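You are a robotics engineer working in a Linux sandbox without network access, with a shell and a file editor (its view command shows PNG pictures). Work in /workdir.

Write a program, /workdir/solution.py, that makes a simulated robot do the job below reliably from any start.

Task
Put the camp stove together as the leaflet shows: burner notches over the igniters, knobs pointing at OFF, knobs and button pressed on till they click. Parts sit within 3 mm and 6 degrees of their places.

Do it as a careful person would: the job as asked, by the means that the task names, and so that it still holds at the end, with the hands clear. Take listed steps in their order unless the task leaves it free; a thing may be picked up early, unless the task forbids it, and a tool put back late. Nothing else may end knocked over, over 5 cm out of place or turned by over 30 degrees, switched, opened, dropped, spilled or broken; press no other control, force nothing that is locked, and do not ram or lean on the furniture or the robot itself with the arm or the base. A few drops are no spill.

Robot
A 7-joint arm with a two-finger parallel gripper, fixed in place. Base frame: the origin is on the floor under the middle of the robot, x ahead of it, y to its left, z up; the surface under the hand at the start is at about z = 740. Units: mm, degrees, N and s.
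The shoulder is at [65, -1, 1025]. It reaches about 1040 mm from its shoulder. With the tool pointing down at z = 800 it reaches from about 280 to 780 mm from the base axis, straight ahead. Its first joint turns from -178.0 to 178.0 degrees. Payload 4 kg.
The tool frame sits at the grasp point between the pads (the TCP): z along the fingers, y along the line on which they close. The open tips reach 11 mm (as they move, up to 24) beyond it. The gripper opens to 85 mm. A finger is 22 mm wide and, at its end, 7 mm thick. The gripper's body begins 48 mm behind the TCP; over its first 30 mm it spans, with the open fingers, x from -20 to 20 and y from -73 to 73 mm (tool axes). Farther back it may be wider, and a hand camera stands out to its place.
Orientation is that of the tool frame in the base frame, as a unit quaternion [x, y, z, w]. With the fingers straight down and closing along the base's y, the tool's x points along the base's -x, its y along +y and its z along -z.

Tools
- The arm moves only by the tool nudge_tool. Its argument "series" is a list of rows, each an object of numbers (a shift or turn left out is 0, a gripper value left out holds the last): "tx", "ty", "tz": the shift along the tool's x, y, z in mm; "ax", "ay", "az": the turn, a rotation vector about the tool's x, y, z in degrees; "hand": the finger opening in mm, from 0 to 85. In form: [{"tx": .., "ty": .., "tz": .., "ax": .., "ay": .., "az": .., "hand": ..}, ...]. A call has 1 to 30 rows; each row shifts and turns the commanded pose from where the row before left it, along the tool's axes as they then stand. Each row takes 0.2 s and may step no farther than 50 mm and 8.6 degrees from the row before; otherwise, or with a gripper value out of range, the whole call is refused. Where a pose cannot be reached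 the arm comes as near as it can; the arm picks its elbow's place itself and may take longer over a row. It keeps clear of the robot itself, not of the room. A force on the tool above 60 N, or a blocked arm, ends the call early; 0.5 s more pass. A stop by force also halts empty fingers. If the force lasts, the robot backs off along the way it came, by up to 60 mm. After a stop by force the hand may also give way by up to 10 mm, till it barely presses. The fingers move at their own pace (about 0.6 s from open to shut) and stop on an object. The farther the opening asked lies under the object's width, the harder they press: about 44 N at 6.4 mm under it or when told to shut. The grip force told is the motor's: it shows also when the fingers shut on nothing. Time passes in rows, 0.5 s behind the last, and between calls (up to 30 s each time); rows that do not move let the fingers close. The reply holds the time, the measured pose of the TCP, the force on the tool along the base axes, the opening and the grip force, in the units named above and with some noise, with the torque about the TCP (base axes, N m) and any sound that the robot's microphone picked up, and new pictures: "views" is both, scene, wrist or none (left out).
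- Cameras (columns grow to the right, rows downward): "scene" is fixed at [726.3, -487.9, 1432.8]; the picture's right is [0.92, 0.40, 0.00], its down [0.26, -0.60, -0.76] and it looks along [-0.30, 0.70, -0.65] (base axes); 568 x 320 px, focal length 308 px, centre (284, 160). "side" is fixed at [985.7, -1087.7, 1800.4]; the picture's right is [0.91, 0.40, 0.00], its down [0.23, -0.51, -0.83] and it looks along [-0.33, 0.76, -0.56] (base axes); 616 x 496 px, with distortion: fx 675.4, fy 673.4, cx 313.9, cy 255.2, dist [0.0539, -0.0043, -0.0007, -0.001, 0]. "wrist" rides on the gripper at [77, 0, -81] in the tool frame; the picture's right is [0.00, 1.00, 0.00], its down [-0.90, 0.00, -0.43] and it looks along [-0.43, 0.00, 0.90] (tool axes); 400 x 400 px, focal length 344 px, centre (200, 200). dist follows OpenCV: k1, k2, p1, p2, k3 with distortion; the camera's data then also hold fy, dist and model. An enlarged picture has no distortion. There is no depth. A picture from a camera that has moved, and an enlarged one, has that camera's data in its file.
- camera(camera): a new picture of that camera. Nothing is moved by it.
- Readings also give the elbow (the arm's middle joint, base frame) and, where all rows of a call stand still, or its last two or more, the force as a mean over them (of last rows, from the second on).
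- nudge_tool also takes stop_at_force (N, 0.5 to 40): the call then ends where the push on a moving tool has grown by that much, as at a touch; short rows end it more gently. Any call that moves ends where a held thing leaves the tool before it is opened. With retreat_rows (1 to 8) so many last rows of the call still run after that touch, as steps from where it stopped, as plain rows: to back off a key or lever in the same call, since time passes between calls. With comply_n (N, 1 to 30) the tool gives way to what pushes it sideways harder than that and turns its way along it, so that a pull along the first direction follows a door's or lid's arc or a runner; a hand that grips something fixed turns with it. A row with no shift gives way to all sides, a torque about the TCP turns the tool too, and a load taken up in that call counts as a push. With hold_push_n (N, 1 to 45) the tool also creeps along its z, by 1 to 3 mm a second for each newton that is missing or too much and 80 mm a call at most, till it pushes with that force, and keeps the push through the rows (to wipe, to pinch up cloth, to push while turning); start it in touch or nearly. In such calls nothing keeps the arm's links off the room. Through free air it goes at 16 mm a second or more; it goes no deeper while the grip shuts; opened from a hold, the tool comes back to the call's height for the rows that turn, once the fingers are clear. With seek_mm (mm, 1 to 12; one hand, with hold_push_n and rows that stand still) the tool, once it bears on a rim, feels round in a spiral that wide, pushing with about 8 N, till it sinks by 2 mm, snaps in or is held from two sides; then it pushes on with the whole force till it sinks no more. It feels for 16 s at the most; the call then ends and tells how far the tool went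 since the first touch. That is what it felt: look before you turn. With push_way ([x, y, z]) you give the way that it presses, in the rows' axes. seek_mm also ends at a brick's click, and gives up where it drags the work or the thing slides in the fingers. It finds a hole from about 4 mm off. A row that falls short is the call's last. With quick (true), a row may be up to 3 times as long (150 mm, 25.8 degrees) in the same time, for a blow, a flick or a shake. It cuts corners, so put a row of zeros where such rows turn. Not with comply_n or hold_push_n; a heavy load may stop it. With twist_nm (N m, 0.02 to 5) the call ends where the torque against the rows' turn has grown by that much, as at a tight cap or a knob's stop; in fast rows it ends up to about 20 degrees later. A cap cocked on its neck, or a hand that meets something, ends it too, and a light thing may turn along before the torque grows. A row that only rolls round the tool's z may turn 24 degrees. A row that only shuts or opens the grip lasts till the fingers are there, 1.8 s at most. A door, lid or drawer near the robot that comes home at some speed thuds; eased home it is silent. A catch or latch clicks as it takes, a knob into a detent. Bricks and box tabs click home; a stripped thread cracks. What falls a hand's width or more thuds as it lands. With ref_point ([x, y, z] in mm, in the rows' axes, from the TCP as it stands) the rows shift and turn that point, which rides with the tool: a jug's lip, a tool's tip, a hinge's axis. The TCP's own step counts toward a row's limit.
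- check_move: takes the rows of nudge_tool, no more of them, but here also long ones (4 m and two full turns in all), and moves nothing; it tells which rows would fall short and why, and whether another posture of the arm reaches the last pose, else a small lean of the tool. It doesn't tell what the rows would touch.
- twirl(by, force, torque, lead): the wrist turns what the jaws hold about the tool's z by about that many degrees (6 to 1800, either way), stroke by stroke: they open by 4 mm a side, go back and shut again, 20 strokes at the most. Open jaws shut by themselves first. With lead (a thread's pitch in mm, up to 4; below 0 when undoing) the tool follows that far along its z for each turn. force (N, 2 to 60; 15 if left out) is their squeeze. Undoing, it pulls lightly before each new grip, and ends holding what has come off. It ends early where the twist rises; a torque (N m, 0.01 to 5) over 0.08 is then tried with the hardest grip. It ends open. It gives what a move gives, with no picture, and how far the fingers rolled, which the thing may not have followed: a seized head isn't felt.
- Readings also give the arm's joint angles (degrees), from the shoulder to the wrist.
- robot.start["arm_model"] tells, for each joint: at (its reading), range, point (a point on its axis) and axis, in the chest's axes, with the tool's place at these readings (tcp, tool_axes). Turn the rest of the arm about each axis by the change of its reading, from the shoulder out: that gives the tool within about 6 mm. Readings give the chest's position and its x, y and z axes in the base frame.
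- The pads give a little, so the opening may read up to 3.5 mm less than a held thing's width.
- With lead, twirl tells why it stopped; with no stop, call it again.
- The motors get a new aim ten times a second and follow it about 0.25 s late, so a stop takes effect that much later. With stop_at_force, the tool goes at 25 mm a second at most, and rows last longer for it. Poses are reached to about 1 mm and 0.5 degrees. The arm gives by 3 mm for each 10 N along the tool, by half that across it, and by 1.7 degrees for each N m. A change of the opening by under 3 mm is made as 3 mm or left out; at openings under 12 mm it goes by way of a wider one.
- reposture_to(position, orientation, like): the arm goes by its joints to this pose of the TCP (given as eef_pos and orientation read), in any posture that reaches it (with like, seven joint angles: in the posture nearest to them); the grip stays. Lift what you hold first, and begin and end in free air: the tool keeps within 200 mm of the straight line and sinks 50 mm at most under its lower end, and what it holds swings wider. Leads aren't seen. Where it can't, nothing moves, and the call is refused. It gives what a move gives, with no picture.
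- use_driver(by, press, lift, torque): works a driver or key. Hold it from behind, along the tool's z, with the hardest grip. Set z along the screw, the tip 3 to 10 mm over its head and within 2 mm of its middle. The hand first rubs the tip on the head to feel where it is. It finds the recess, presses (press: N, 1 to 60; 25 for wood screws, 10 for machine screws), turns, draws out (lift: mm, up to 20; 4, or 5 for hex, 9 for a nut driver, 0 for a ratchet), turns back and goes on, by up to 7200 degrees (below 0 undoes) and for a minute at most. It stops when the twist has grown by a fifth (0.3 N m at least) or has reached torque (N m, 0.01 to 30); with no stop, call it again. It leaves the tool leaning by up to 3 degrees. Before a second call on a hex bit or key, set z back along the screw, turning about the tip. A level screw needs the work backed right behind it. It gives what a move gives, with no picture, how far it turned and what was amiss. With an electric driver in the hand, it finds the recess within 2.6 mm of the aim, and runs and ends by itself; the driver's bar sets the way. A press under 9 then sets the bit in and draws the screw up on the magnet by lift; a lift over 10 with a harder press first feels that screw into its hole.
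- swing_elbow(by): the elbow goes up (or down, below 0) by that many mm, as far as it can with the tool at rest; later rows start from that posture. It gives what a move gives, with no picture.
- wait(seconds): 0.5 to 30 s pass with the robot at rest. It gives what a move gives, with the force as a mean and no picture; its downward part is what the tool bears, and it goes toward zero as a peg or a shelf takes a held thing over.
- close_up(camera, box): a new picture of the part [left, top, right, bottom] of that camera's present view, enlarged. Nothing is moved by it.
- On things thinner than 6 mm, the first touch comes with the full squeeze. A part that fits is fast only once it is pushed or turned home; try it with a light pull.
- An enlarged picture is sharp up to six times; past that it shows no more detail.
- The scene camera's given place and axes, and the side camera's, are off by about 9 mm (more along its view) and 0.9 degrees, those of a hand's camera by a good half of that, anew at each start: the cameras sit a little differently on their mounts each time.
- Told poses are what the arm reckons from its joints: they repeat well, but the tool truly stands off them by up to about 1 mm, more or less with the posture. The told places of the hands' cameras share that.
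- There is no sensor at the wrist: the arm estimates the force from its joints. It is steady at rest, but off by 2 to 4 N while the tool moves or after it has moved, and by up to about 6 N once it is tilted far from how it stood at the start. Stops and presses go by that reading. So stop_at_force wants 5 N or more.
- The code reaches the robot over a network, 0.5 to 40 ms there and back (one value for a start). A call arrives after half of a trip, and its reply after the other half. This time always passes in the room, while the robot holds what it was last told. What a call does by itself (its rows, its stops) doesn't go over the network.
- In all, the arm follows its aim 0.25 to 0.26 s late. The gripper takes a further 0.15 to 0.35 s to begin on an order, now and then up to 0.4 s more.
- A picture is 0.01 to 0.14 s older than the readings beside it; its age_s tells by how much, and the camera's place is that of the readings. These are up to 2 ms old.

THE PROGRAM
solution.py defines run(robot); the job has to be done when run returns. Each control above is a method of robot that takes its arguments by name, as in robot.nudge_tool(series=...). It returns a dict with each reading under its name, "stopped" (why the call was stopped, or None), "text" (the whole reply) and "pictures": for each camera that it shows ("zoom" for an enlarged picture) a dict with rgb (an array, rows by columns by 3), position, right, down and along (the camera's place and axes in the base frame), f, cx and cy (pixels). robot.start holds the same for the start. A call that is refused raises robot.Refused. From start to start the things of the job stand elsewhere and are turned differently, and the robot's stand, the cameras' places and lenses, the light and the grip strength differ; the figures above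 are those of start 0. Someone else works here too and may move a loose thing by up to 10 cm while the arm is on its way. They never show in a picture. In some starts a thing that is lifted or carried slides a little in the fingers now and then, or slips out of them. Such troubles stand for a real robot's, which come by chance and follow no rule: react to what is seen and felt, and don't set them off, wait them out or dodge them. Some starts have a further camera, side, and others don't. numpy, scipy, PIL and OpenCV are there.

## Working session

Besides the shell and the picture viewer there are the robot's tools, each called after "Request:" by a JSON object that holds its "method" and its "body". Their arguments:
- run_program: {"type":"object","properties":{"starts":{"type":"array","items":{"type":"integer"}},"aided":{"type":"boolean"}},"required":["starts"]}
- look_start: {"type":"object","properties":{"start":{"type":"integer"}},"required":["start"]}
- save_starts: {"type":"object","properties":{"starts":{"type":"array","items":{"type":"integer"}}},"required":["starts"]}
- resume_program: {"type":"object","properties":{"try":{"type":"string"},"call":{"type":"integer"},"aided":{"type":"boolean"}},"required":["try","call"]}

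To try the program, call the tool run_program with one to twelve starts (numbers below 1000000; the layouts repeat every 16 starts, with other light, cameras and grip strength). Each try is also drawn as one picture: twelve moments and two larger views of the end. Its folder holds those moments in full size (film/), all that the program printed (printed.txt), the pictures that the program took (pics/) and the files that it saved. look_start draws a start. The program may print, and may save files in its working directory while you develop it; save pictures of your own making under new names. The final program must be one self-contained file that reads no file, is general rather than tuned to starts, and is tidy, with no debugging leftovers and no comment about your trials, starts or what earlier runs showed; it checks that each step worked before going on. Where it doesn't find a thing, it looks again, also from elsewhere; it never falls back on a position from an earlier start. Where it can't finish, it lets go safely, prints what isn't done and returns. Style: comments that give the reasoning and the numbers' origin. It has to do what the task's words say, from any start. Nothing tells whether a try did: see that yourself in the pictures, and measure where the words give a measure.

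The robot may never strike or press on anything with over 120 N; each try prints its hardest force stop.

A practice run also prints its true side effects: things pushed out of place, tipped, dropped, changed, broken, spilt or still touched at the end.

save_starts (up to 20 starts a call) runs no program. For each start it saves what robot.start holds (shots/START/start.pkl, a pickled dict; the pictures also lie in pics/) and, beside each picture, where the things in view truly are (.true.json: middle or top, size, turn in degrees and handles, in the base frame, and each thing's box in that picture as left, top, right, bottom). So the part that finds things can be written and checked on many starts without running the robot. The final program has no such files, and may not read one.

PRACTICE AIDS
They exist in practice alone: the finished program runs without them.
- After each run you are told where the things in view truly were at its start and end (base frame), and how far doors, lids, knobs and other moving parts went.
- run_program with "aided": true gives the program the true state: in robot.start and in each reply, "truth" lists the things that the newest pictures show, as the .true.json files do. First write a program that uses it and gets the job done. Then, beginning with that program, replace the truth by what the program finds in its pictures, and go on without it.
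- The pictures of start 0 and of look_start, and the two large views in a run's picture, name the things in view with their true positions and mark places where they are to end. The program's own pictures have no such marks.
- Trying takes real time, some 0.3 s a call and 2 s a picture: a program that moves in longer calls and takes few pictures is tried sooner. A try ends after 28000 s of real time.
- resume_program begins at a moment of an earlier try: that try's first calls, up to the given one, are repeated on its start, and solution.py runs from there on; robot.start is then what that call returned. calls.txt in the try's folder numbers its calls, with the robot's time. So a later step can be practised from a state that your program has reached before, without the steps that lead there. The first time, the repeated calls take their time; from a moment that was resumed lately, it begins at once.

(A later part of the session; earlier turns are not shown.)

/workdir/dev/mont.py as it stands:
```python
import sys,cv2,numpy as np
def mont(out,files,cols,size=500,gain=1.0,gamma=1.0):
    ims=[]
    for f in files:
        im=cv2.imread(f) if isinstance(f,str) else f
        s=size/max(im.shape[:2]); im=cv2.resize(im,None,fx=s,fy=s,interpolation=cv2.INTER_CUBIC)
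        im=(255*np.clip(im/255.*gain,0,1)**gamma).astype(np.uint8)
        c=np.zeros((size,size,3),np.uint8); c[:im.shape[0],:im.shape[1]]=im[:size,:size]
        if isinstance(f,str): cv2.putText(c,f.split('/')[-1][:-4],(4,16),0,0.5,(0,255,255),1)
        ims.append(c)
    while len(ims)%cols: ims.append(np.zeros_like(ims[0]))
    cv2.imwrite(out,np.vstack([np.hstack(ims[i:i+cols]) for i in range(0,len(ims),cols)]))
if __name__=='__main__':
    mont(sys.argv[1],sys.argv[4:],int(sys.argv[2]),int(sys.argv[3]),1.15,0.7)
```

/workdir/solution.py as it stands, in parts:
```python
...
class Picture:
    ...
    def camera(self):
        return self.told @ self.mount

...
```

Request:
{"method": "run_program", "body": {"starts": [192,193,194,195,196,197,198,199,200,201,202,203]}}

```text
start 192: the program ran to its end; ended at 522 s after 354 calls; force stops 0; side effects: none; picture: runs/036_start192/film.png
truly, at the start (base frame, mm): camp stove middle [468.0, 401.0, 782.0], turned -43.0 degrees; large drip bowl middle [-22.0, 587.0, 753.0], turned -127.0 degrees; large burner head middle [122.0, 431.0, 750.0], turned 39.0 degrees; large flame cap middle [181.0, 358.0, 746.0], turned -8.0 degrees; pan support middle [276.0, 686.0, 761.0], turned 38.0 degrees; small drip bowl middle [629.0, -50.0, 753.0], turned -90.0 degrees; small burner head middle [343.0, 195.0, 750.0], turned -105.0 degrees; small flame cap middle [461.0, 94.0, 746.0], turned -56.0 degrees; pan support middle [746.0, 202.0, 761.0], turned -33.0 degrees; stove knob middle [193.0, 547.0, 754.0], turned -177.0 degrees; stove knob middle [596.0, 88.0, 754.0], turned -132.0 degrees; igniter button middle [831.0, 45.0, 749.0], turned 158.0 degrees
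truly, at the end (base frame, mm): camp stove middle [468.0, 401.0, 782.0], turned -43.0 degrees; large drip bowl middle [412.0, 491.0, 807.0], turned -125.0 degrees; large burner head middle [412.0, 492.0, 820.0], turned -43.0 degrees; large flame cap middle [412.0, 491.0, 830.0], turned -7.0 degrees; pan support middle [412.0, 492.0, 831.0], turned 46.0 degrees; small drip bowl middle [561.0, 349.0, 807.0], turned -92.0 degrees; small burner head middle [561.0, 350.0, 820.0], turned -44.0 degrees; small flame cap middle [562.0, 350.0, 830.0], turned -54.0 degrees; pan support middle [562.0, 349.0, 831.0], turned -43.0 degrees; stove knob middle [320.0, 395.0, 827.0], turned -44.0 degrees; stove knob middle [470.0, 253.0, 827.0], turned -42.0 degrees; igniter button middle [395.0, 324.0, 822.0], turned 157.0 degrees
The stove is put together.

start 193: the program ran to its end; ended at 543 s after 356 calls; force stops 0; side effects: none; picture: runs/036_start193/film.png
truly, at the start (base frame, mm): camp stove middle [410.0, 497.0, 782.0], turned -47.0 degrees; large drip bowl middle [-117.0, 651.0, 753.0], turned -137.0 degrees; large burner head middle [166.0, 426.0, 750.0], turned -163.0 degrees; large flame cap middle [45.0, 500.0, 746.0], turned 110.0 degrees; pan support middle [147.0, 761.0, 761.0], turned -57.0 degrees; small drip bowl middle [508.0, 54.0, 753.0], turned -86.0 degrees; small burner head middle [737.0, 66.0, 750.0], turned -19.0 degrees; small flame cap middle [410.0, 224.0, 746.0], turned 147.0 degrees; pan support middle [704.0, 271.0, 761.0], turned -35.0 degrees; stove knob middle [37.0, 644.0, 754.0], turned 68.0 degrees; stove knob middle [521.0, 213.0, 754.0], turned 148.0 degrees; igniter button middle [614.0, -30.0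, 749.0], turned -1.0 degrees
truly, at the end (base frame, mm): camp stove middle [410.0, 497.0, 782.0], turned -47.0 degrees; large drip bowl middle [358.0, 591.0, 807.0], turned -139.0 degrees; large burner head middle [358.0, 591.0, 820.0], turned -47.0 degrees; large flame cap middle [359.0, 591.0, 830.0], turned 108.0 degrees; pan support middle [358.0, 591.0, 831.0], turned -47.0 degrees; small drip bowl middle [500.0, 441.0, 807.0], turned -86.0 degrees; small burner head middle [500.0, 440.0, 820.0], turned -47.0 degrees; small flame cap middle [500.0, 440.0, 830.0], turned 145.0 degrees; pan support middle [499.0, 439.0, 831.0], turned -47.0 degrees; stove knob middle [261.0, 500.0, 827.0], turned -48.0 degrees; stove knob middle [402.0, 349.0, 827.0], turned -48.0 degrees; igniter button middle [332.0, 425.0, 822.0], turned -4.0 degrees
large flame cap, try 1: a move was stopped: stopped in row 16: the arm was blocked (arm near the robot's body); the commanded pose is now the measured one
The stove is put together.

start 194: the program ran to its end; ended at 666 s after 417 calls; force stops 0; side effects: none; picture: runs/036_start194/film.png
truly, at the start (base frame, mm): camp stove middle [435.0, 445.0, 782.0], turned -50.0 degrees; large drip bowl middle [-51.0, 625.0, 753.0], turned 152.0 degrees; large burner head middle [91.0, 451.0, 750.0], turned 36.0 degrees; large flame cap middle [185.0, 577.0, 746.0], turned -42.0 degrees; pan support middle [164.0, 777.0, 761.0], turned 49.0 degrees; small drip bowl middle [597.0, -17.0, 753.0], turned -49.0 degrees; small burner head middle [433.0, 146.0, 750.0], turned -17.0 degrees; small flame cap middle [320.0, 228.0, 746.0], turned 180.0 degrees; pan support middle [754.0, 206.0, 761.0],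 turned 21.0 degrees; stove knob middle [93.0, 556.0, 754.0], turned -13.0 degrees; stove knob middle [679.0, 44.0, 754.0], turned -44.0 degrees; igniter button middle [720.0, -29.0, 749.0], turned 48.0 degrees
truly, at the end (base frame, mm): camp stove middle [435.0, 445.0, 782.0], turned -50.0 degrees; large drip bowl middle [390.0, 541.0, 807.0], turned 146.0 degrees; large burner head middle [389.0, 542.0, 820.0], turned -50.0 degrees; large flame cap middle [389.0, 542.0, 830.0], turned -51.0 degrees; pan support middle [390.0, 542.0, 831.0], turned 40.0 degrees; small drip bowl middle [522.0, 384.0, 807.0], turned -55.0 degrees; small burner head middle [521.0, 384.0, 820.0], turned -50.0 degrees; small flame cap middle [520.0, 383.0, 830.0], turned 174.0 degrees; pan support middle [521.0, 383.0, 831.0], turned 40.0 degrees; stove knob middle [287.0, 456.0, 827.0], turned -52.0 degrees; stove knob middle [419.0, 298.0, 827.0], turned -50.0 degrees; igniter button middle [353.0, 377.0, 822.0], turned 42.0 degrees
large flame cap, try 1: it was no longer where it had been seen
knob, try 1: a move was stopped: stopped in row 8: the held thing left the tool; the commanded pose is now the measured one
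knob, try 2: it has to be stood on a free spot first
The stove is put together.

start 195: the program ran to its end; ended at 39 s after 21 calls; force stops 0; side effects: none; picture: runs/036_start195/film.png
truly, at the start (base frame, mm): camp stove middle [494.0, 423.0, 782.0], turned -45.0 degrees; large drip bowl middle [55.0, 620.0, 753.0], turned 8.0 degrees; large burner head middle [195.0, 401.0, 750.0], turned -29.0 degrees; large flame cap middle [167.0, 518.0, 746.0], turned -57.0 degrees; pan support middle [321.0, 724.0, 761.0], turned 152.0 degrees; small drip bowl middle [626.0, 16.0, 753.0], turned 52.0 degrees; small burner head middle [523.0, 84.0, 750.0], turned 115.0 degrees; small flame cap middle [286.0, 353.0, 746.0], turned 167.0 degrees; pan support middle [781.0, 237.0, 761.0], turned -33.0 degrees; stove knob middle [254.0, 548.0, 754.0], turned -56.0 degrees; stove knob middle [632.0, 177.0, 754.0], turned -87.0 degrees; igniter button middle [823.0, -12.0, 749.0], turned 117.0 degrees
truly, at the end (base frame, mm): camp stove middle [494.0, 423.0, 782.0], turned -45.0 degrees; large drip bowl middle [55.0, 620.0, 753.0], turned 8.0 degrees; large burner head middle [195.0, 401.0, 750.0], turned -29.0 degrees; large flame cap middle [167.0, 518.0, 746.0], turned -57.0 degrees; pan support middle [321.0, 724.0, 761.0], turned 152.0 degrees; small drip bowl middle [626.0, 16.0, 753.0], turned 52.0 degrees; small burner head middle [523.0, 84.0, 750.0], turned 115.0 degrees; small flame cap middle [286.0, 353.0, 746.0], turned 167.0 degrees; pan support middle [781.0, 237.0, 761.0], turned -33.0 degrees; stove knob middle [254.0, 548.0, 754.0], turned -56.0 degrees; stove knob middle [632.0, 177.0, 754.0], turned -87.0 degrees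; igniter button middle [823.0, -12.0, 749.0], turned 117.0 degrees
Given up: a move was stopped: stopped in row 1: the arm was blocked (arm near the robot's body); the commanded pose is now the measured one.
Not put on: large drip bowl, small drip bowl, large burner head, small burner head, large flame cap, small flame cap, pan support, pan support, knob, knob, igniter button.

start 196: the program ran to its end; ended at 532 s after 370 calls; force stops 0; side effects: none; picture: runs/036_start196/film.png
truly, at the start (base frame, mm): camp stove middle [600.0, 427.0, 782.0], turned -39.0 degrees; large drip bowl middle [93.0, 614.0, 753.0], turned 134.0 degrees; large burner head middle [291.0, 366.0, 750.0], turned 136.0 degrees; large flame cap middle [266.0, 581.0, 746.0], turned 74.0 degrees; pan support middle [340.0, 737.0, 761.0], turned -48.0 degrees; small drip bowl middle [682.0, 0.0, 753.0], turned 133.0 degrees; small burner head middle [537.0, 91.0, 750.0], turned 23.0 degrees; small flame cap middle [444.0, 237.0, 746.0], turned 116.0 degrees; pan support middle [881.0, 202.0, 761.0], turned 136.0 degrees; stove knob middle [195.0, 690.0, 754.0], turned 108.0 degrees; stove knob middle [753.0, 99.0, 754.0], turned -86.0 degrees; igniter button middle [808.0, -52.0, 749.0], turned -59.0 degrees
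truly, at the end (base frame, mm): camp stove middle [600.0, 427.0, 782.0], turned -39.0 degrees; large drip bowl middle [536.0, 512.0, 807.0], turned 140.0 degrees; large burner head middle [536.0, 513.0, 820.0], turned -39.0 degrees; large flame cap middle [536.0, 512.0, 830.0], turned 81.0 degrees; pan support middle [536.0, 512.0, 831.0], turned -38.0 degrees; small drip bowl middle [697.0, 383.0, 807.0], turned 140.0 degrees; small burner head middle [697.0, 384.0, 820.0], turned -39.0 degrees; small flame cap middle [697.0, 384.0, 830.0], turned 165.0 degrees; pan support middle [697.0, 383.0, 831.0], turned 141.0 degrees; stove knob middle [453.0, 408.0, 827.0], turned -38.0 degrees; stove knob middle [614.0, 280.0, 827.0], turned -38.0 degrees; igniter button middle [534.0, 344.0, 822.0], turned -53.0 degrees
knob, try 1: it was no longer where it had been seen
knob, try 2: a move was stopped: stopped in row 4: the held thing left the tool; the commanded pose is now the measured one
The stove is put together.

start 197: the program ran to its end; ended at 546 s after 363 calls; force stops 0; side effects: none; picture: runs/036_start197/film.png
truly, at the start (base frame, mm): camp stove middle [542.0, -53.0, 782.0], turned -89.0 degrees; large drip bowl middle [412.0, 435.0, 753.0], turned 3.0 degrees; large burner head middle [368.0, 231.0, 750.0], turned -106.0 degrees; large flame cap middle [343.0, 64.0, 746.0], turned 100.0 degrees; pan support middle [628.0, 293.0, 761.0], turned -109.0 degrees; small drip bowl middle [355.0, -496.0, 753.0], turned -115.0 degrees; small burner head middle [340.0, -151.0, 750.0], turned -30.0 degrees; small flame cap middle [334.0, -65.0, 746.0], turned 19.0 degrees; pan support middle [616.0, -430.0, 761.0], turned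 -83.0 degrees; stove knob middle [474.0, 223.0, 754.0], turned -51.0 degrees; stove knob middle [452.0, -345.0, 754.0], turned -127.0 degrees; igniter button middle [489.0, -490.0, 749.0], turned -177.0 degrees
truly, at the end (base frame, mm): camp stove middle [542.0, -53.0, 782.0], turned -89.0 degrees; large drip bowl middle [567.0, 51.0, 807.0], turned 4.0 degrees; large burner head middle [568.0, 51.0, 820.0], turned -90.0 degrees; large flame cap middle [568.0, 50.0, 830.0], turned 100.0 degrees; pan support middle [567.0, 51.0, 831.0], turned -89.0 degrees; small drip bowl middle [571.0, -155.0, 807.0], turned -119.0 degrees; small burner head middle [570.0, -156.0, 820.0], turned -89.0 degrees; small flame cap middle [570.0, -156.0, 830.0], turned 19.0 degrees; pan support middle [570.0, -155.0, 831.0], turned -89.0 degrees; stove knob middle [434.0, 49.0, 827.0], turned -90.0 degrees; stove knob middle [437.0, -157.0, 827.0], turned -88.0 degrees; igniter button middle [435.0, -54.0, 822.0], turned -176.0 degrees
small drip bowl, try 1: it was no longer where it had been seen
The stove is put together.

start 198: the program ran to its end; ended at 678 s after 412 calls; force stops 0; side effects: none; picture: runs/036_start198/film.png
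truly, at the start (base frame, mm): camp stove middle [537.0, 358.0, 782.0], turned -45.0 degrees; large drip bowl middle [63.0, 484.0, 753.0], turned -136.0 degrees; large burner head middle [306.0, 278.0, 750.0], turned 107.0 degrees; large flame cap middle [166.0, 588.0, 746.0], turned 54.0 degrees; pan support middle [295.0, 681.0, 761.0], turned 42.0 degrees; small drip bowl middle [621.0, -16.0, 753.0], turned 141.0 degrees; small burner head middle [451.0, 176.0, 750.0], turned 156.0 degrees; small flame cap middle [499.0, 121.0, 746.0], turned -159.0 degrees; pan support middle [903.0, 61.0, 761.0], turned -47.0 degrees; stove knob middle [254.0, 439.0, 754.0], turned 132.0 degrees; stove knob middle [759.0, 102.0, 754.0], turned 115.0 degrees; igniter button middle [774.0, 11.0, 749.0], turned -152.0 degrees
truly, at the end (base frame, mm): camp stove middle [537.0, 358.0, 782.0], turned -45.0 degrees; large drip bowl middle [483.0, 450.0, 807.0], turned -144.0 degrees; large burner head middle [483.0, 450.0, 820.0], turned -44.0 degrees; large flame cap middle [482.0, 450.0, 830.0], turned 54.0 degrees; pan support middle [483.0, 450.0, 831.0], turned 45.0 degrees; small drip bowl middle [628.0, 305.0, 807.0], turned 138.0 degrees; small burner head middle [629.0, 305.0, 820.0], turned -45.0 degrees; small flame cap middle [630.0, 304.0, 830.0], turned -160.0 degrees; pan support middle [628.0, 305.0, 831.0], turned -45.0 degrees; stove knob middle [389.0, 355.0, 827.0], turned -42.0 degrees; stove knob middle [535.0, 210.0, 827.0], turned -43.0 degrees; igniter button middle [462.0, 283.0, 822.0], turned -151.0 degrees
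large drip bowl, try 1: a move was stopped: stopped in row 8: the held thing left the tool; the commanded pose is now the measured one
small burner head, try 1: the hand could not set it down as it held it
The stove is put together.

start 199: the program ran to its end; ended at 610 s after 395 calls; force stops 0; side effects: none; picture: runs/036_start199/film.png
truly, at the start (base frame, mm): camp stove middle [490.0, 491.0, 782.0], turned -46.0 degrees; large drip bowl middle [76.0, 679.0, 753.0], turned -41.0 degrees; large burner head middle [152.0, 499.0, 750.0], turned 156.0 degrees; large flame cap middle [260.0, 375.0, 746.0], turned 24.0 degrees; pan support middle [275.0, 761.0, 761.0], turned -54.0 degrees; small drip bowl middle [580.0, 58.0, 753.0], turned -25.0 degrees; small burner head middle [494.0, 140.0, 750.0], turned 85.0 degrees; small flame cap middle [391.0, 283.0, 746.0], turned -100.0 degrees; pan support middle [791.0, 260.0, 761.0], turned -54.0 degrees; stove knob middle [209.0, 602.0, 754.0], turned 117.0 degrees; stove knob middle [604.0, 193.0, 754.0], turned -111.0 degrees; igniter button middle [834.0, 98.0, 749.0], turned 37.0 degrees
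truly, at the end (base frame, mm): camp stove middle [490.0, 491.0, 782.0], turned -46.0 degrees; large drip bowl middle [437.0, 584.0, 807.0], turned -41.0 degrees; large burner head middle [438.0, 584.0, 820.0], turned -46.0 degrees; large flame cap middle [437.0, 584.0, 830.0], turned 64.0 degrees; pan support middle [438.0, 583.0, 831.0], turned -46.0 degrees; small drip bowl middle [582.0, 436.0, 807.0], turned -27.0 degrees; small burner head middle [581.0, 436.0, 820.0], turned -46.0 degrees; small flame cap middle [581.0, 435.0, 830.0], turned -101.0 degrees; pan support middle [581.0, 436.0, 831.0], turned -46.0 degrees; stove knob middle [342.0, 491.0, 827.0], turned -45.0 degrees; stove knob middle [485.0, 343.0, 827.0], turned -48.0 degrees; igniter button middle [413.0, 417.0, 822.0], turned 35.0 degrees
large drip bowl, try 1: a move was stopped: stopped in row 5: the held thing left the tool; the commanded pose is now the measured one
knob, try 1: a move was stopped: stopped in row 5: the held thing left the tool; the commanded pose is now the measured one
The stove is put together.

start 200: the program ran to its end; ended at 794 s after 488 calls; force stops 0; side effects: none; picture: runs/036_start200/film.png
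truly, at the start (base frame, mm): camp stove middle [529.0, 464.0, 782.0], turned 132.0 degrees; large drip bowl middle [57.0, 682.0, 753.0], turned -148.0 degrees; large burner head middle [211.0, 476.0, 750.0], turned -71.0 degrees; large flame cap middle [273.0, 580.0, 746.0], turned -49.0 degrees; pan support middle [289.0, 787.0, 761.0], turned 43.0 degrees; small drip bowl middle [757.0, -4.0, 753.0], turned -132.0 degrees; small burner head middle [343.0, 321.0, 750.0], turned 179.0 degrees; small flame cap middle [427.0, 252.0, 746.0], turned 29.0 degrees; pan support middle [877.0, 213.0, 761.0], turned 51.0 degrees; stove knob middle [200.0, 628.0, 754.0], turned 2.0 degrees; stove knob middle [662.0, 184.0, 754.0], turned 58.0 degrees; igniter button middle [684.0, 61.0, 749.0], turned 118.0 degrees
truly, at the end (base frame, mm): camp stove middle [529.0, 464.0, 782.0], turned 132.0 degrees; large drip bowl middle [580.0, 370.0, 807.0], turned -152.0 degrees; large burner head middle [579.0, 370.0, 820.0], turned 132.0 degrees; large flame cap middle [580.0, 370.0, 830.0], turned -51.0 degrees; pan support middle [441.0, 522.0, 831.0], turned 42.0 degrees; small drip bowl middle [441.0, 522.0, 807.0], turned -134.0 degrees; small burner head middle [440.0, 521.0, 820.0], turned 133.0 degrees; small flame cap middle [440.0, 522.0, 830.0], turned 26.0 degrees; pan support middle [580.0, 370.0, 831.0], turned 42.0 degrees; stove knob middle [539.0, 612.0, 827.0], turned 132.0 degrees; stove knob middle [677.0, 460.0, 827.0], turned 132.0 degrees; igniter button middle [608.0, 536.0, 822.0], turned -150.0 degrees; stove leaflet middle [553.0, 884.0, 873.0], turned -38.0 degrees; press leaflet middle [920.0, 510.0, 873.0], turned 135.0 degrees
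igniter button, try 1: a move was stopped: stopped in row 7: the held thing left the tool; the commanded pose is now the measured one
igniter button, try 2: it has to be stood on a free spot first
igniter button, try 3: a move was stopped: stopped in row 30: the held thing left the tool; the commanded pose is now the measured one
igniter button, try 4: it has to be stood on a free spot first
igniter button, try 5: it has to be stood on a free spot first
The stove is put together.

start 201: the program ran to its end; ended at 702 s after 467 calls; force stops 0; side effects: none; picture: runs/036_start201/film.png
truly, at the start (base frame, mm): camp stove middle [565.0, 425.0, 782.0], turned -43.0 degrees; large drip bowl middle [46.0, 622.0, 753.0], turned 133.0 degrees; large burner head middle [233.0, 498.0, 750.0], turned 1.0 degrees; large flame cap middle [306.0, 567.0, 746.0], turned -74.0 degrees; pan support middle [386.0, 731.0, 761.0], turned -58.0 degrees; small drip bowl middle [728.0, 11.0, 753.0], turned -47.0 degrees; small burner head middle [364.0, 339.0, 750.0], turned -45.0 degrees; small flame cap middle [891.0, 33.0, 746.0], turned -94.0 degrees; pan support middle [913.0, 219.0, 761.0], turned 140.0 degrees; stove knob middle [176.0, 645.0, 754.0], turned -30.0 degrees; stove knob middle [686.0, 183.0, 754.0], turned 45.0 degrees; igniter button middle [686.0, 101.0, 749.0], turned -62.0 degrees
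truly, at the end (base frame, mm): camp stove middle [565.0, 425.0, 782.0], turned -43.0 degrees; large drip bowl middle [509.0, 517.0, 807.0], turned 133.0 degrees; large burner head middle [509.0, 515.0, 820.0], turned -44.0 degrees; large flame cap middle [508.0, 516.0, 830.0], turned -75.0 degrees; pan support middle [508.0, 515.0, 831.0], turned -43.0 degrees; small drip bowl middle [659.0, 374.0, 807.0], turned -46.0 degrees; small burner head middle [659.0, 374.0, 820.0], turned -44.0 degrees; small flame cap middle [659.0, 374.0, 830.0], turned -93.0 degrees; pan support middle [659.0, 373.0, 831.0], turned 136.0 degrees; stove knob middle [417.0, 419.0, 827.0], turned -43.0 degrees; stove knob middle [567.0, 277.0, 827.0], turned -44.0 degrees; igniter button middle [492.0, 348.0, 822.0], turned 2.0 degrees
large drip bowl, try 1: it was no longer where it had been seen
large flame cap, try 1: a move was stopped: stopped in row 5: the held thing left the tool; the commanded pose is now the measured one
large flame cap, try 2: a move was stopped: stopped in row 5: the held thing left the tool; the commanded pose is now the measured one
igniter button, try 1: a move was stopped: stopped in row 8: the held thing left the tool; the commanded pose is now the measured one
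igniter button, try 2: it has to be stood on a free spot first
The stove is put together.

start 202: the program ran to its end; ended at 534 s after 360 calls; force stops 0; side effects: none; picture: runs/036_start202/film.png
truly, at the start (base frame, mm): camp stove middle [547.0, 345.0, 782.0], turned -43.0 degrees; large drip bowl middle [40.0, 511.0, 753.0], turned 5.0 degrees; large burner head middle [138.0, 344.0, 750.0], turned 93.0 degrees; large flame cap middle [214.0, 440.0, 746.0], turned -15.0 degrees; pan support middle [292.0, 676.0, 761.0], turned -57.0 degrees; small drip bowl middle [675.0, -106.0, 753.0], turned -32.0 degrees; small burner head middle [549.0, 7.0, 750.0], turned -115.0 degrees; small flame cap middle [460.0, 141.0, 746.0], turned 35.0 degrees; pan support middle [826.0, 125.0, 761.0], turned -40.0 degrees; stove knob middle [204.0, 554.0, 754.0], turned -16.0 degrees; stove knob middle [711.0, 41.0, 754.0], turned -104.0 degrees; igniter button middle [851.0, -80.0, 749.0], turned 83.0 degrees
truly, at the end (base frame, mm): camp stove middle [547.0, 345.0, 782.0], turned -43.0 degrees; large drip bowl middle [490.0, 436.0, 807.0], turned 8.0 degrees; large burner head middle [491.0, 436.0, 820.0], turned -43.0 degrees; large flame cap middle [490.0, 436.0, 830.0], turned -14.0 degrees; pan support middle [490.0, 436.0, 831.0], turned -43.0 degrees; small drip bowl middle [641.0, 294.0, 807.0], turned -31.0 degrees; small burner head middle [641.0, 294.0, 820.0], turned -43.0 degrees; small flame cap middle [641.0, 294.0, 830.0], turned 82.0 degrees; pan support middle [640.0, 293.0, 831.0], turned -43.0 degrees; stove knob middle [399.0, 338.0, 827.0], turned -44.0 degrees; stove knob middle [550.0, 197.0, 827.0], turned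 -43.0 degrees; igniter button middle [475.0, 268.0, 822.0], turned 70.0 degrees
pan support, try 1: the fingers met something on their way down
The stove is put together.

start 203: the program ran to its end; ended at 708 s after 428 calls; force stops 0; side effects: none; picture: runs/036_start203/film.png
truly, at the start (base frame, mm): camp stove middle [471.0, 556.0, 782.0], turned -43.0 degrees; large drip bowl middle [-28.0, 724.0, 753.0], turned 8.0 degrees; large burner head middle [238.0, 490.0, 750.0], turned 68.0 degrees; large flame cap middle [145.0, 578.0, 746.0], turned -64.0 degrees; pan support middle [245.0, 856.0, 761.0], turned 62.0 degrees; small drip bowl middle [608.0, 81.0, 753.0], turned -46.0 degrees; small burner head middle [284.0, 363.0, 750.0], turned -44.0 degrees; small flame cap middle [435.0, 248.0, 746.0], turned 58.0 degrees; pan support middle [752.0, 294.0, 761.0], turned -30.0 degrees; stove knob middle [207.0, 677.0, 754.0], turned 15.0 degrees; stove knob middle [495.0, 218.0, 754.0], turned -146.0 degrees; igniter button middle [736.0, 107.0, 749.0], turned -112.0 degrees
truly, at the end (base frame, mm): camp stove middle [471.0, 556.0, 782.0], turned -43.0 degrees; large drip bowl middle [414.0, 646.0, 807.0], turned 9.0 degrees; large burner head middle [414.0, 647.0, 820.0], turned -43.0 degrees; large flame cap middle [415.0, 646.0, 830.0], turned -63.0 degrees; pan support middle [414.0, 647.0, 831.0], turned 47.0 degrees; small drip bowl middle [564.0, 506.0, 807.0], turned -46.0 degrees; small burner head middle [565.0, 505.0, 820.0], turned -43.0 degrees; small flame cap middle [564.0, 506.0, 830.0], turned -1.0 degrees; pan support middle [565.0, 505.0, 831.0], turned -43.0 degrees; stove knob middle [323.0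, 549.0, 827.0], turned -43.0 degrees; stove knob middle [473.0, 408.0, 827.0], turned -43.0 degrees; igniter button middle [398.0, 479.0, 822.0], turned -111.0 degrees
small drip bowl, try 1: it was no longer where it had been seen
small drip bowl, try 2: it was no longer where it had been seen
small drip bowl, try 3: it was no longer where it had been seen
small drip bowl, try 4: it was no longer where it had been seen
small drip bowl, try 5: it was no longer where it had been seen
small drip bowl, try 6: it was no longer where it had been seen
small drip bowl, try 7: it was no longer where it had been seen
small drip bowl, try 8: it was no longer where it had been seen
small drip bowl, try 9: it was no longer where it had been seen
small drip bowl, try 10: it was no longer where it had been seen
The stove is put together.
```

```bash
cd /workdir && cut -c1-300 runs/036_start195/log.txt | tail -12; cat runs/036_start195/calls.txt | tail -12; n=$(grep -n "blocked" runs/036_start193/log.txt | head -1 | cut -d: -f1); sed -n "$((n-6)),$((n+8))p" runs/036_start193/log.txt | cut -c1-260; grep -H "blocked" runs/0[123]*/log.txt | grep nudge | cut -c1-150
```

```text
      nudge t=1.9 {} pos=[87.4, 365.7, 1095.7] F=[-0.1, -0.2, -1.2] w=85.2 gf=0.0 stopped=None [] 
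      fit 1 fit_stove q=0.90 n=1190 (0.90) spread=
      fit 2 fit_stove q=0.89 n=1023 (0.89) spread=
      fit 3 fit_stove q=0.92 n=838 (0.92) spread=
      fit 4 fit_stove q=0.92 n=958 (0.92) spread=
      nudge t=37.7 {} pos=[77.0, 538.1, 1033.1] F=[-0.6, -0.2, -0.4] w=85.2 gf=0.1 stopped=stopped in row 1: the arm was blocked (arm near the robot's body); the commanded pose is now the measured one [('stops so far', 1), ('stopped in row 1', "the arm was blocked (arm near the robot's body); the co
        move travel 258 miss [  90.   -237.69   43.55] [ 10.91   0.22 -24.  ]
  !! prepare t=37.7: a move was stopped: stopped in row 1: the arm was blocked (arm near the robot's body); the commanded pose is now the measured one
  empty_hand t=37.7 
      nudge t=38.6 {} pos=[76.9, 538.2, 1033.4] F=[-0.5, 0.0, -0.5] w=85.2 gf=0.0 stopped=None [('stops so far', 1)] 
cpu 6.857379169
told mount [-0.07  0.2  -0.14 -0.03  0.07 -0.08] [0.17 0.26 0.22 0.04 0.04 0.05] [0.23 0.43 0.39 0.05 0.09 0.1 ]
10 15.3 s camera
11 19.7 s nudge_tool
12 19.7 s camera
13 24.0 s nudge_tool
14 27.0 s reposture_to
15 27.0 s camera
16 31.7 s nudge_tool
17 31.7 s camera
18 35.1 s nudge_tool
19 35.1 s camera
20 37.7 s nudge_tool
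21 38.6 s nudge_tool
      fit 36 verify q=0.88 n=213 (0.88) spread=
  verify t=212.6 [0.36 1.49 1.21] [ 1.77  0.08 -1.2 ] stove change [ 0.84 -0.83 -0.3 ] [0.05 0.02 0.03]
  empty_hand t=212.6 
      fit 37 inspect q=0.98 n=195 (0.98 0.98) spread=
  inspect t=218.2 True [ 46.18 499.18 740.  ] [-0.   -0.   -0.02]
  locate t=218.2 ===== large flame cap [ 46.18 499.18 740.  ] [-0.   -0.   -0.02]
      nudge t=226.7 {} pos=[59.6, 497.6, 934.0] F=[0.5, -0.8, -0.6] w=73.3 gf=0.0 stopped=stopped in row 16: the arm was blocked (arm near the robot's body); the commanded pose is now the measured one [('stops so far', 1), ('stopped in row 16', "the arm was bl
        move travel 58 miss [ 17.38   1.58 -18.36] [ 15.     6.3  -71.87]
  !! take t=226.7: a move was stopped: stopped in row 16: the arm was blocked (arm near the robot's body); the commanded pose is now the measured one
  empty_hand t=226.7 
      nudge t=228.7 {} pos=[35.3, 467.7, 960.3] F=[0.9, -0.8, -1.8] w=85.1 gf=0.1 stopped=None [('stops so far', 1)] 
      fit 38 inspect q=0.98 n=195 (0.98 0.98) spread=
  inspect t=228.7 True [ 45.18 499.1  740.  ] [-0.   -0.   -0.02]
  locate t=228.7 ===== large flame cap [ 45.18 499.1  740.  ] [-0.   -0.   -0.02]
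      nudge t=235.5 {} pos=[44.4, 499.4, 912.9] F=[0.5, -0.9, -1.1] w=73.3 gf=0.0 stopped=None [('stops so far', 1)] 
runs/023_start5/log.txt:      nudge t=1283.6 {} pos=[386.9, -463.1, 811.4] F=[5.3, -2.7, 4.8] w=19.6 gf=26.3 stopped=stopped in row 6: the arm was blo
runs/025_start8/log.txt:      nudge t=1137.8 {} pos=[672.9, 450.7, 843.4] F=[1.6, -3.4, 3.5] w=36.9 gf=40.4 stopped=stopped in row 4: the arm was bloc
runs/027_start8/log.txt:      nudge t=94.9 {'hold_push_n': 38, 'push_way': [-0.3018112678875212, 0.0008005603922744131, 0.9533673571500051]} pos=[682.
runs/028_start8/log.txt:      nudge t=547.7 {'hold_push_n': 38, 'push_way': [-0.29711161483398324, 0.0038675784339509828, 0.9548349229933937]} pos=[67
runs/031_start161/log.txt:      nudge t=248.1 {} pos=[54.9, 502.7, 930.8] F=[0.6, 0.3, 0.7] w=73.2 gf=0.1 stopped=stopped in row 19: the arm was block
runs/036_start193/log.txt:      nudge t=226.7 {} pos=[59.6, 497.6, 934.0] F=[0.5, -0.8, -0.6] w=73.3 gf=0.0 stopped=stopped in row 16: the arm was blo
runs/036_start195/log.txt:      nudge t=37.7 {} pos=[77.0, 538.1, 1033.1] F=[-0.6, -0.2, -0.4] w=85.2 gf=0.1 stopped=stopped in row 1: the arm was blo
```

```bash
cd /workdir && n=$(grep -n "no longer" runs/036_start203/log.txt | head -1 | cut -d: -f1); sed -n "$((n-6)),$((n+24))p" runs/036_start203/log.txt | cut -c1-200; echo; n=$(grep -n "met something" runs/036_start202/log.txt | head -1 | cut -d: -f1); sed -n "$((n-8)),$((n+12))p" runs/036_start202/log.txt | cut -c1-240; echo;  n=$(grep -n "could not set" runs/036_start198/log.txt | head -1 | cut -d: -f1); sed -n "$((n-10)),$((n+6))p" runs/036_start198/log.txt | cut -c1-240
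```

```text
  empty_hand t=101.5 
      fit 13 inspect q=0.94 n=582 (0.94 0.94) spread=
  inspect t=107.9 True [605.98  81.41 740.  ] [ 0.   -0.   -0.03]
  locate t=107.9 ===== small drip bowl [605.98  81.41 740.  ] [ 0.   -0.   -0.03]
      fit 14 inspect q=0.49 n=333 (0.47 0.47 0.49 0.49) spread=
  inspect t=124.6 False [605.98  81.41 740.  ] [ 0.   -0.   -0.03]
  !! take t=124.6: it was no longer where it had been seen
  empty_hand t=124.6 
      fit 15 inspect q=0.80 n=582 (0.80 0.80) spread=
  inspect t=129.3 True [606.43  80.35 740.  ] [-0.   -0.   -0.02]
  locate t=129.3 ===== small drip bowl [606.43  80.35 740.  ] [-0.   -0.   -0.02]
      fit 16 inspect q=0.44 n=328 (0.44 0.44 0.44 0.44) spread=
  inspect t=140.6 False [606.43  80.35 740.  ] [-0.   -0.   -0.02]
  !! take t=140.6: it was no longer where it had been seen
  empty_hand t=140.6 
      fit 17 inspect q=0.87 n=582 (0.87 0.87) spread=
  inspect t=145.4 True [606.52  80.58 740.  ] [-0.   -0.   -0.02]
  locate t=145.4 ===== small drip bowl [606.52  80.58 740.  ] [-0.   -0.   -0.02]
      fit 18 inspect q=0.50 n=337 (0.47 0.47 0.50 0.50) spread=
  inspect t=156.7 False [606.52  80.58 740.  ] [-0.   -0.   -0.02]
  !! take t=156.7: it was no longer where it had been seen
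  empty_hand t=156.7 
      fit 19 inspect q=0.82 n=582 (0.82 0.82) spread=
  inspect t=161.3 True [606.49  80.54 740.  ] [-0.   -0.   -0.02]
  locate t=161.3 ===== small drip bowl [606.49  80.54 740.  ] [-0.   -0.   -0.02]
      fit 20 inspect q=0.43 n=333 (0.43 0.43 0.43 0.43) spread=
  inspect t=172.4 False [606.49  80.54 740.  ] [-0.   -0.   -0.02]
  !! take t=172.4: it was no longer where it had been seen
  empty_hand t=172.4 
      fit 21 inspect q=0.80 n=582 (0.80 0.80) spread=
  inspect t=177.2 True [606.45  80.75 740.  ] [-0.   -0.   -0.01]

  verify t=322.7 [0.56 0.59 1.1 ] [-0.24  0.06  0.03] stove change [ 0.36 -0.77 -1.01] [-0.05  0.01  0.02]
  empty_hand t=322.7 
      fit 61 inspect q=0.90 n=674 (0.90 0.90) spread=
  inspect t=326.7 True [825.45 124.3  740.  ] [-0. -0. 50.]
  locate t=326.7 ===== pan support [825.45 124.3  740.  ] [-0. -0. 50.]
      fit 62 inspect q=0.94 n=431 (0.94 0.94) spread=
  inspect t=335.3 True [825.61 124.22 740.01] [-0.  0. 50.]
      nudge t=340.1 {'stop_at_force': 8} pos=[773.7, 119.9, 792.5] F=[0.3, 0.8, 0.0] w=20.1 gf=0.0 stopped=stopped in row 13: the force on the tool changed by as much as was asked; the commanded pose now lies on the r [('stopped in row 13',
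  !! take t=340.1: the fingers met something on their way down
  empty_hand t=340.1 
      nudge t=343.1 {} pos=[792.5, 118.5, 974.0] F=[-2.7, 0.9, -0.5] w=85.3 gf=0.0 stopped=None [] 
      nudge t=346.3 {} pos=[807.2, 126.1, 966.2] F=[-2.3, 1.2, -1.6] w=85.3 gf=0.0 stopped=None [] 
      fit 63 inspect q=0.91 n=663 (0.91 0.91) spread=
  inspect t=346.3 True [875.98 137.17 740.  ] [-0.   -0.   51.51]
  locate t=346.3 ===== pan support [875.98 137.17 740.  ] [-0.   -0.   51.51]
      nudge t=352.9 {} pos=[822.9, 130.9, 913.4] F=[-0.3, 1.6, -1.5] w=19.0 gf=0.1 stopped=None [] 
      fit 64 inspect q=0.95 n=479 (0.95 0.95) spread=
  inspect t=354.4 True [875.61 137.22 740.01] [ 0.  -0.  51.5]
      nudge t=359.0 {'stop_at_force': 8} pos=[821.6, 131.3, 793.3] F=[-1.0, 1.5, -0.5] w=19.0 gf=0.0 stopped=None [] 
      nudge t=360.5 {} pos=[821.5, 131.5, 793.3] F=[-3.0, 1.4, 2.4] w=6.1 gf=32.7 stopped=None [] 
  take t=360.5 tilt 23 q=[12.6, 62.1, 6.1, 55.2, -6.1, 39.9, -0.5]

  locate t=251.1 ===== small burner head [450.04 176.43 740.  ] [ -0.     0.   155.26]
      fit 32 inspect q=0.75 n=276 (0.75 0.75) spread=
  inspect t=259.8 True [450.09 175.74 740.  ] [ -0.   -0.  155.6]
      nudge t=263.1 {'stop_at_force': 8} pos=[450.3, 175.6, 764.4] F=[-1.3, -1.1, 3.5] w=58.3 gf=0.0 stopped=None [] 
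      nudge t=264.7 {} pos=[450.2, 175.6, 764.3] F=[-1.3, -1.1, 3.7] w=43.6 gf=36.6 stopped=None [] 
  take t=264.7 tilt 0 q=[28.7, 40.1, 6.9, 110.3, -9.0, 30.0, 14.9]
  carry_over t=271.4 q=[20.3, 63.6, -27.0, 35.9, 24.6, 83.8, 154.2]
      fit 33 measure_held q=0.77 n=276 (0.77 0.65 0.77 0.77 0.77 0.77 0.77 0.77) spread=
  measure_held t=271.4 change [ 0.97  0.02 -1.47] [ 0.19 -0.29  3.99] F=[-1.5, 0.3, 0.5] w=43.6
      fit 34 fit_stove q=0.91 n=149 (0.62 0.91 0.91 0.82 0.81) spread=
  !! carry_over t=271.4: the hand could not set it down as it held it
  !! put_on t=271.4: the hand could not set it down as it held it
      nudge t=286.6 {'stop_at_force': 8} pos=[126.2, 457.6, 764.2] F=[0.4, 0.6, 1.9] w=43.6 gf=36.5 stopped=stopped in row 12: the force on the tool changed by as much as was asked; the commanded pose now lies on the r [('stopped in row 12'
      nudge t=288.2 {} pos=[126.3, 457.6, 764.2] F=[0.6, 0.7, 1.3] w=52.4 gf=0.0 stopped=None [] 
  release t=289.7 
  empty_hand t=289.7 
      strays [[120. 458. 775.]
```

View /workdir/runs/036_start195/film.png

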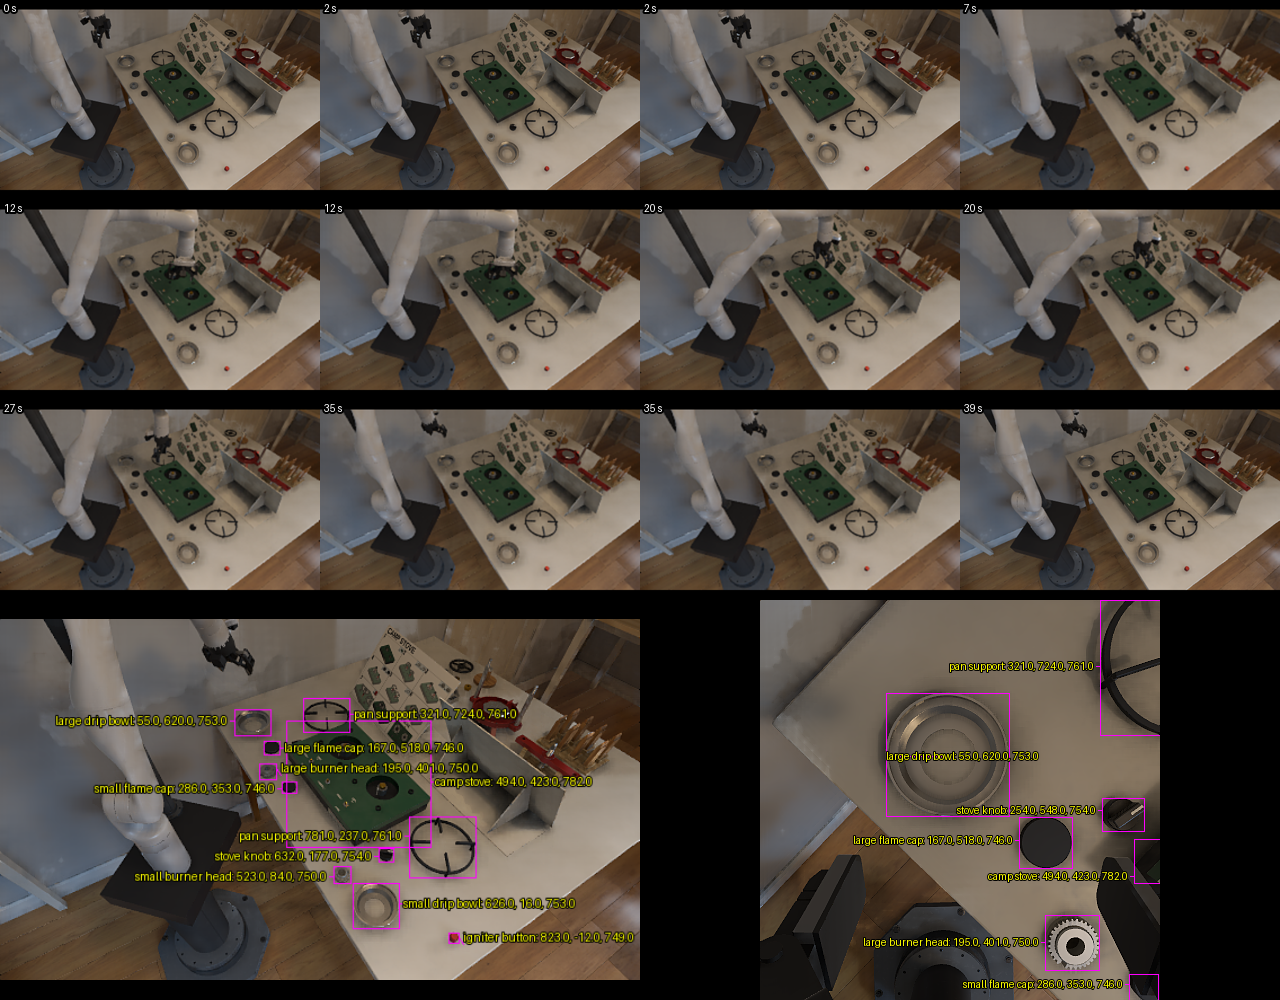

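```bash
cd /workdir && cat > /tmp/x.py <<'E'
def run(robot):
    s=robot.start
    print({k:s[k] for k in s if k in ('eef_pos','joint angles','elbow','orientation')}, list(s))
    r=robot.nudge_tool(series=[{}]); print(r['text'])
    for cam in ('scene','side'):
        try: robot.camera(camera=cam)
        except robot.Refused as e: print(e)
    for by in (30,30,30,-30,-30,-30,-30):
        try:
            r=robot.swing_elbow(by=by); print(by,r['elbow'],r['joint angles'],r['stopped'])
        except robot.Refused as e: print(by,e)
E
cp /tmp/x.py solution.py
```

```text
(no output)
```

Request:
{"method": "resume_program", "body": {"try": "036_start195", "call": 20}}

```text
start 195: the program ran to its end; ended at 48 s after 10 calls; force stops 0; side effects: none; picture: runs/037_start195/film.png
truly, at the start (base frame, mm): camp stove middle [494.0, 423.0, 782.0], turned -45.0 degrees; large drip bowl middle [55.0, 620.0, 753.0], turned 8.0 degrees; large burner head middle [195.0, 401.0, 750.0], turned -29.0 degrees; large flame cap middle [167.0, 518.0, 746.0], turned -57.0 degrees; pan support middle [321.0, 724.0, 761.0], turned 152.0 degrees; small drip bowl middle [626.0, 16.0, 753.0], turned 52.0 degrees; small burner head middle [523.0, 84.0, 750.0], turned 115.0 degrees; small flame cap middle [286.0, 353.0, 746.0], turned 167.0 degrees; pan support middle [781.0, 237.0, 761.0], turned -33.0 degrees; stove knob middle [254.0, 548.0, 754.0], turned -56.0 degrees; stove knob middle [632.0, 177.0, 754.0], turned -87.0 degrees; igniter button middle [823.0, -12.0, 749.0], turned 117.0 degrees
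truly, at the end (base frame, mm): camp stove middle [494.0, 423.0, 782.0], turned -45.0 degrees; large drip bowl middle [55.0, 620.0, 753.0], turned 8.0 degrees; large burner head middle [195.0, 401.0, 750.0], turned -29.0 degrees; large flame cap middle [167.0, 518.0, 746.0], turned -57.0 degrees; pan support middle [321.0, 724.0, 761.0], turned 152.0 degrees; small drip bowl middle [626.0, 16.0, 753.0], turned 52.0 degrees; small burner head middle [523.0, 84.0, 750.0], turned 115.0 degrees; small flame cap middle [286.0, 353.0, 746.0], turned 167.0 degrees; pan support middle [781.0, 237.0, 761.0], turned -33.0 degrees; stove knob middle [254.0, 548.0, 754.0], turned -56.0 degrees; stove knob middle [632.0, 177.0, 754.0], turned -87.0 degrees; igniter button middle [823.0, -12.0, 749.0], turned 117.0 degrees
{'eef_pos': [77.2, 538.4, 1033.1], 'orientation': [0.699, 0.681, 0.158, -0.15], 'joint angles': [99.8, 15.8, 15.2, 96.3, -7.0, 43.4, 6.4], 'elbow': [46.0, 116.1, 1429.0]} ['stopped', 'text', 'clock', 'eef_pos', 'orientation', 'ft_force', 'moment', 'gripper_width', 'gripper_force', 'joint angles', 'elbow', "joints allow a turn about the tool's z of", 'chest position', 'chest axes', 'stops so far', 'stopped in row 1', 'pictures', 'arm_model']
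clock: 38.4
eef_pos: [77.1, 538.5, 1033.4]
orientation: [0.699, 0.681, 0.158, -0.15]
ft_force: [-0.5, -0.1, -0.4]
mean force: [-0.52, -0.03, -0.48]
moment: [0.0, -0.15, -0.07]
gripper_width: 85.2
gripper_force: 0.1
joint angles: [99.8, 15.8, 15.2, 96.3, -7.0, 43.4, 6.4]
elbow: [46.0, 116.1, 1429.0]
joints allow a turn about the tool's z of: [0.0, -230.0]
chest position: [0.1, -0.0, 1024.8]
chest axes: [[1.0, 0.0, 0.0], [0.0, 1.0, 0.0], [0.0, 0.0, 1.0]]
stops so far: 1
30 [46.0, 116.1, 1429.0] [99.8, 15.8, 15.2, 96.3, -7.0, 43.4, 6.4] None
30 [46.0, 116.1, 1429.0] [99.8, 15.8, 15.2, 96.3, -7.0, 43.4, 6.4] None
30 [46.0, 116.1, 1429.0] [99.8, 15.8, 15.2, 96.3, -7.0, 43.4, 6.4] None
-30 [193.9, 131.0, 1401.9] [46.9, 27.2, -61.2, 94.4, 38.1, 50.9, -30.7] None
-30 [245.0, 151.0, 1371.0] [41.7, 35.5, -76.5, 94.2, 51.8, 58.9, -40.8] None
-30 [275.9, 169.0, 1344.0] [40.4, 41.5, -85.2, 94.3, 59.8, 65.4, -46.2] None
-30 [302.2, 192.8, 1310.0] [40.8, 48.1, -93.4, 94.2, 67.4, 73.3, -50.7] None
```

```bash
cd /workdir && ls runs/037_start195/pics | tail -6; python3 dev/mont.py /tmp/m.png 2 750 $(ls runs/037_start195/pics/*side.png | tail -1) $(ls runs/037_start195/pics/*scene.png | tail -1) shots/0/pics/000_side.png shots/5/pics/000_side.png 2>&1 | tail -1; ls shots/*/pics/000_side.png | wc -l
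```

```text
028_scene.json
028_scene.png
029_side.json
029_side.png
77
```

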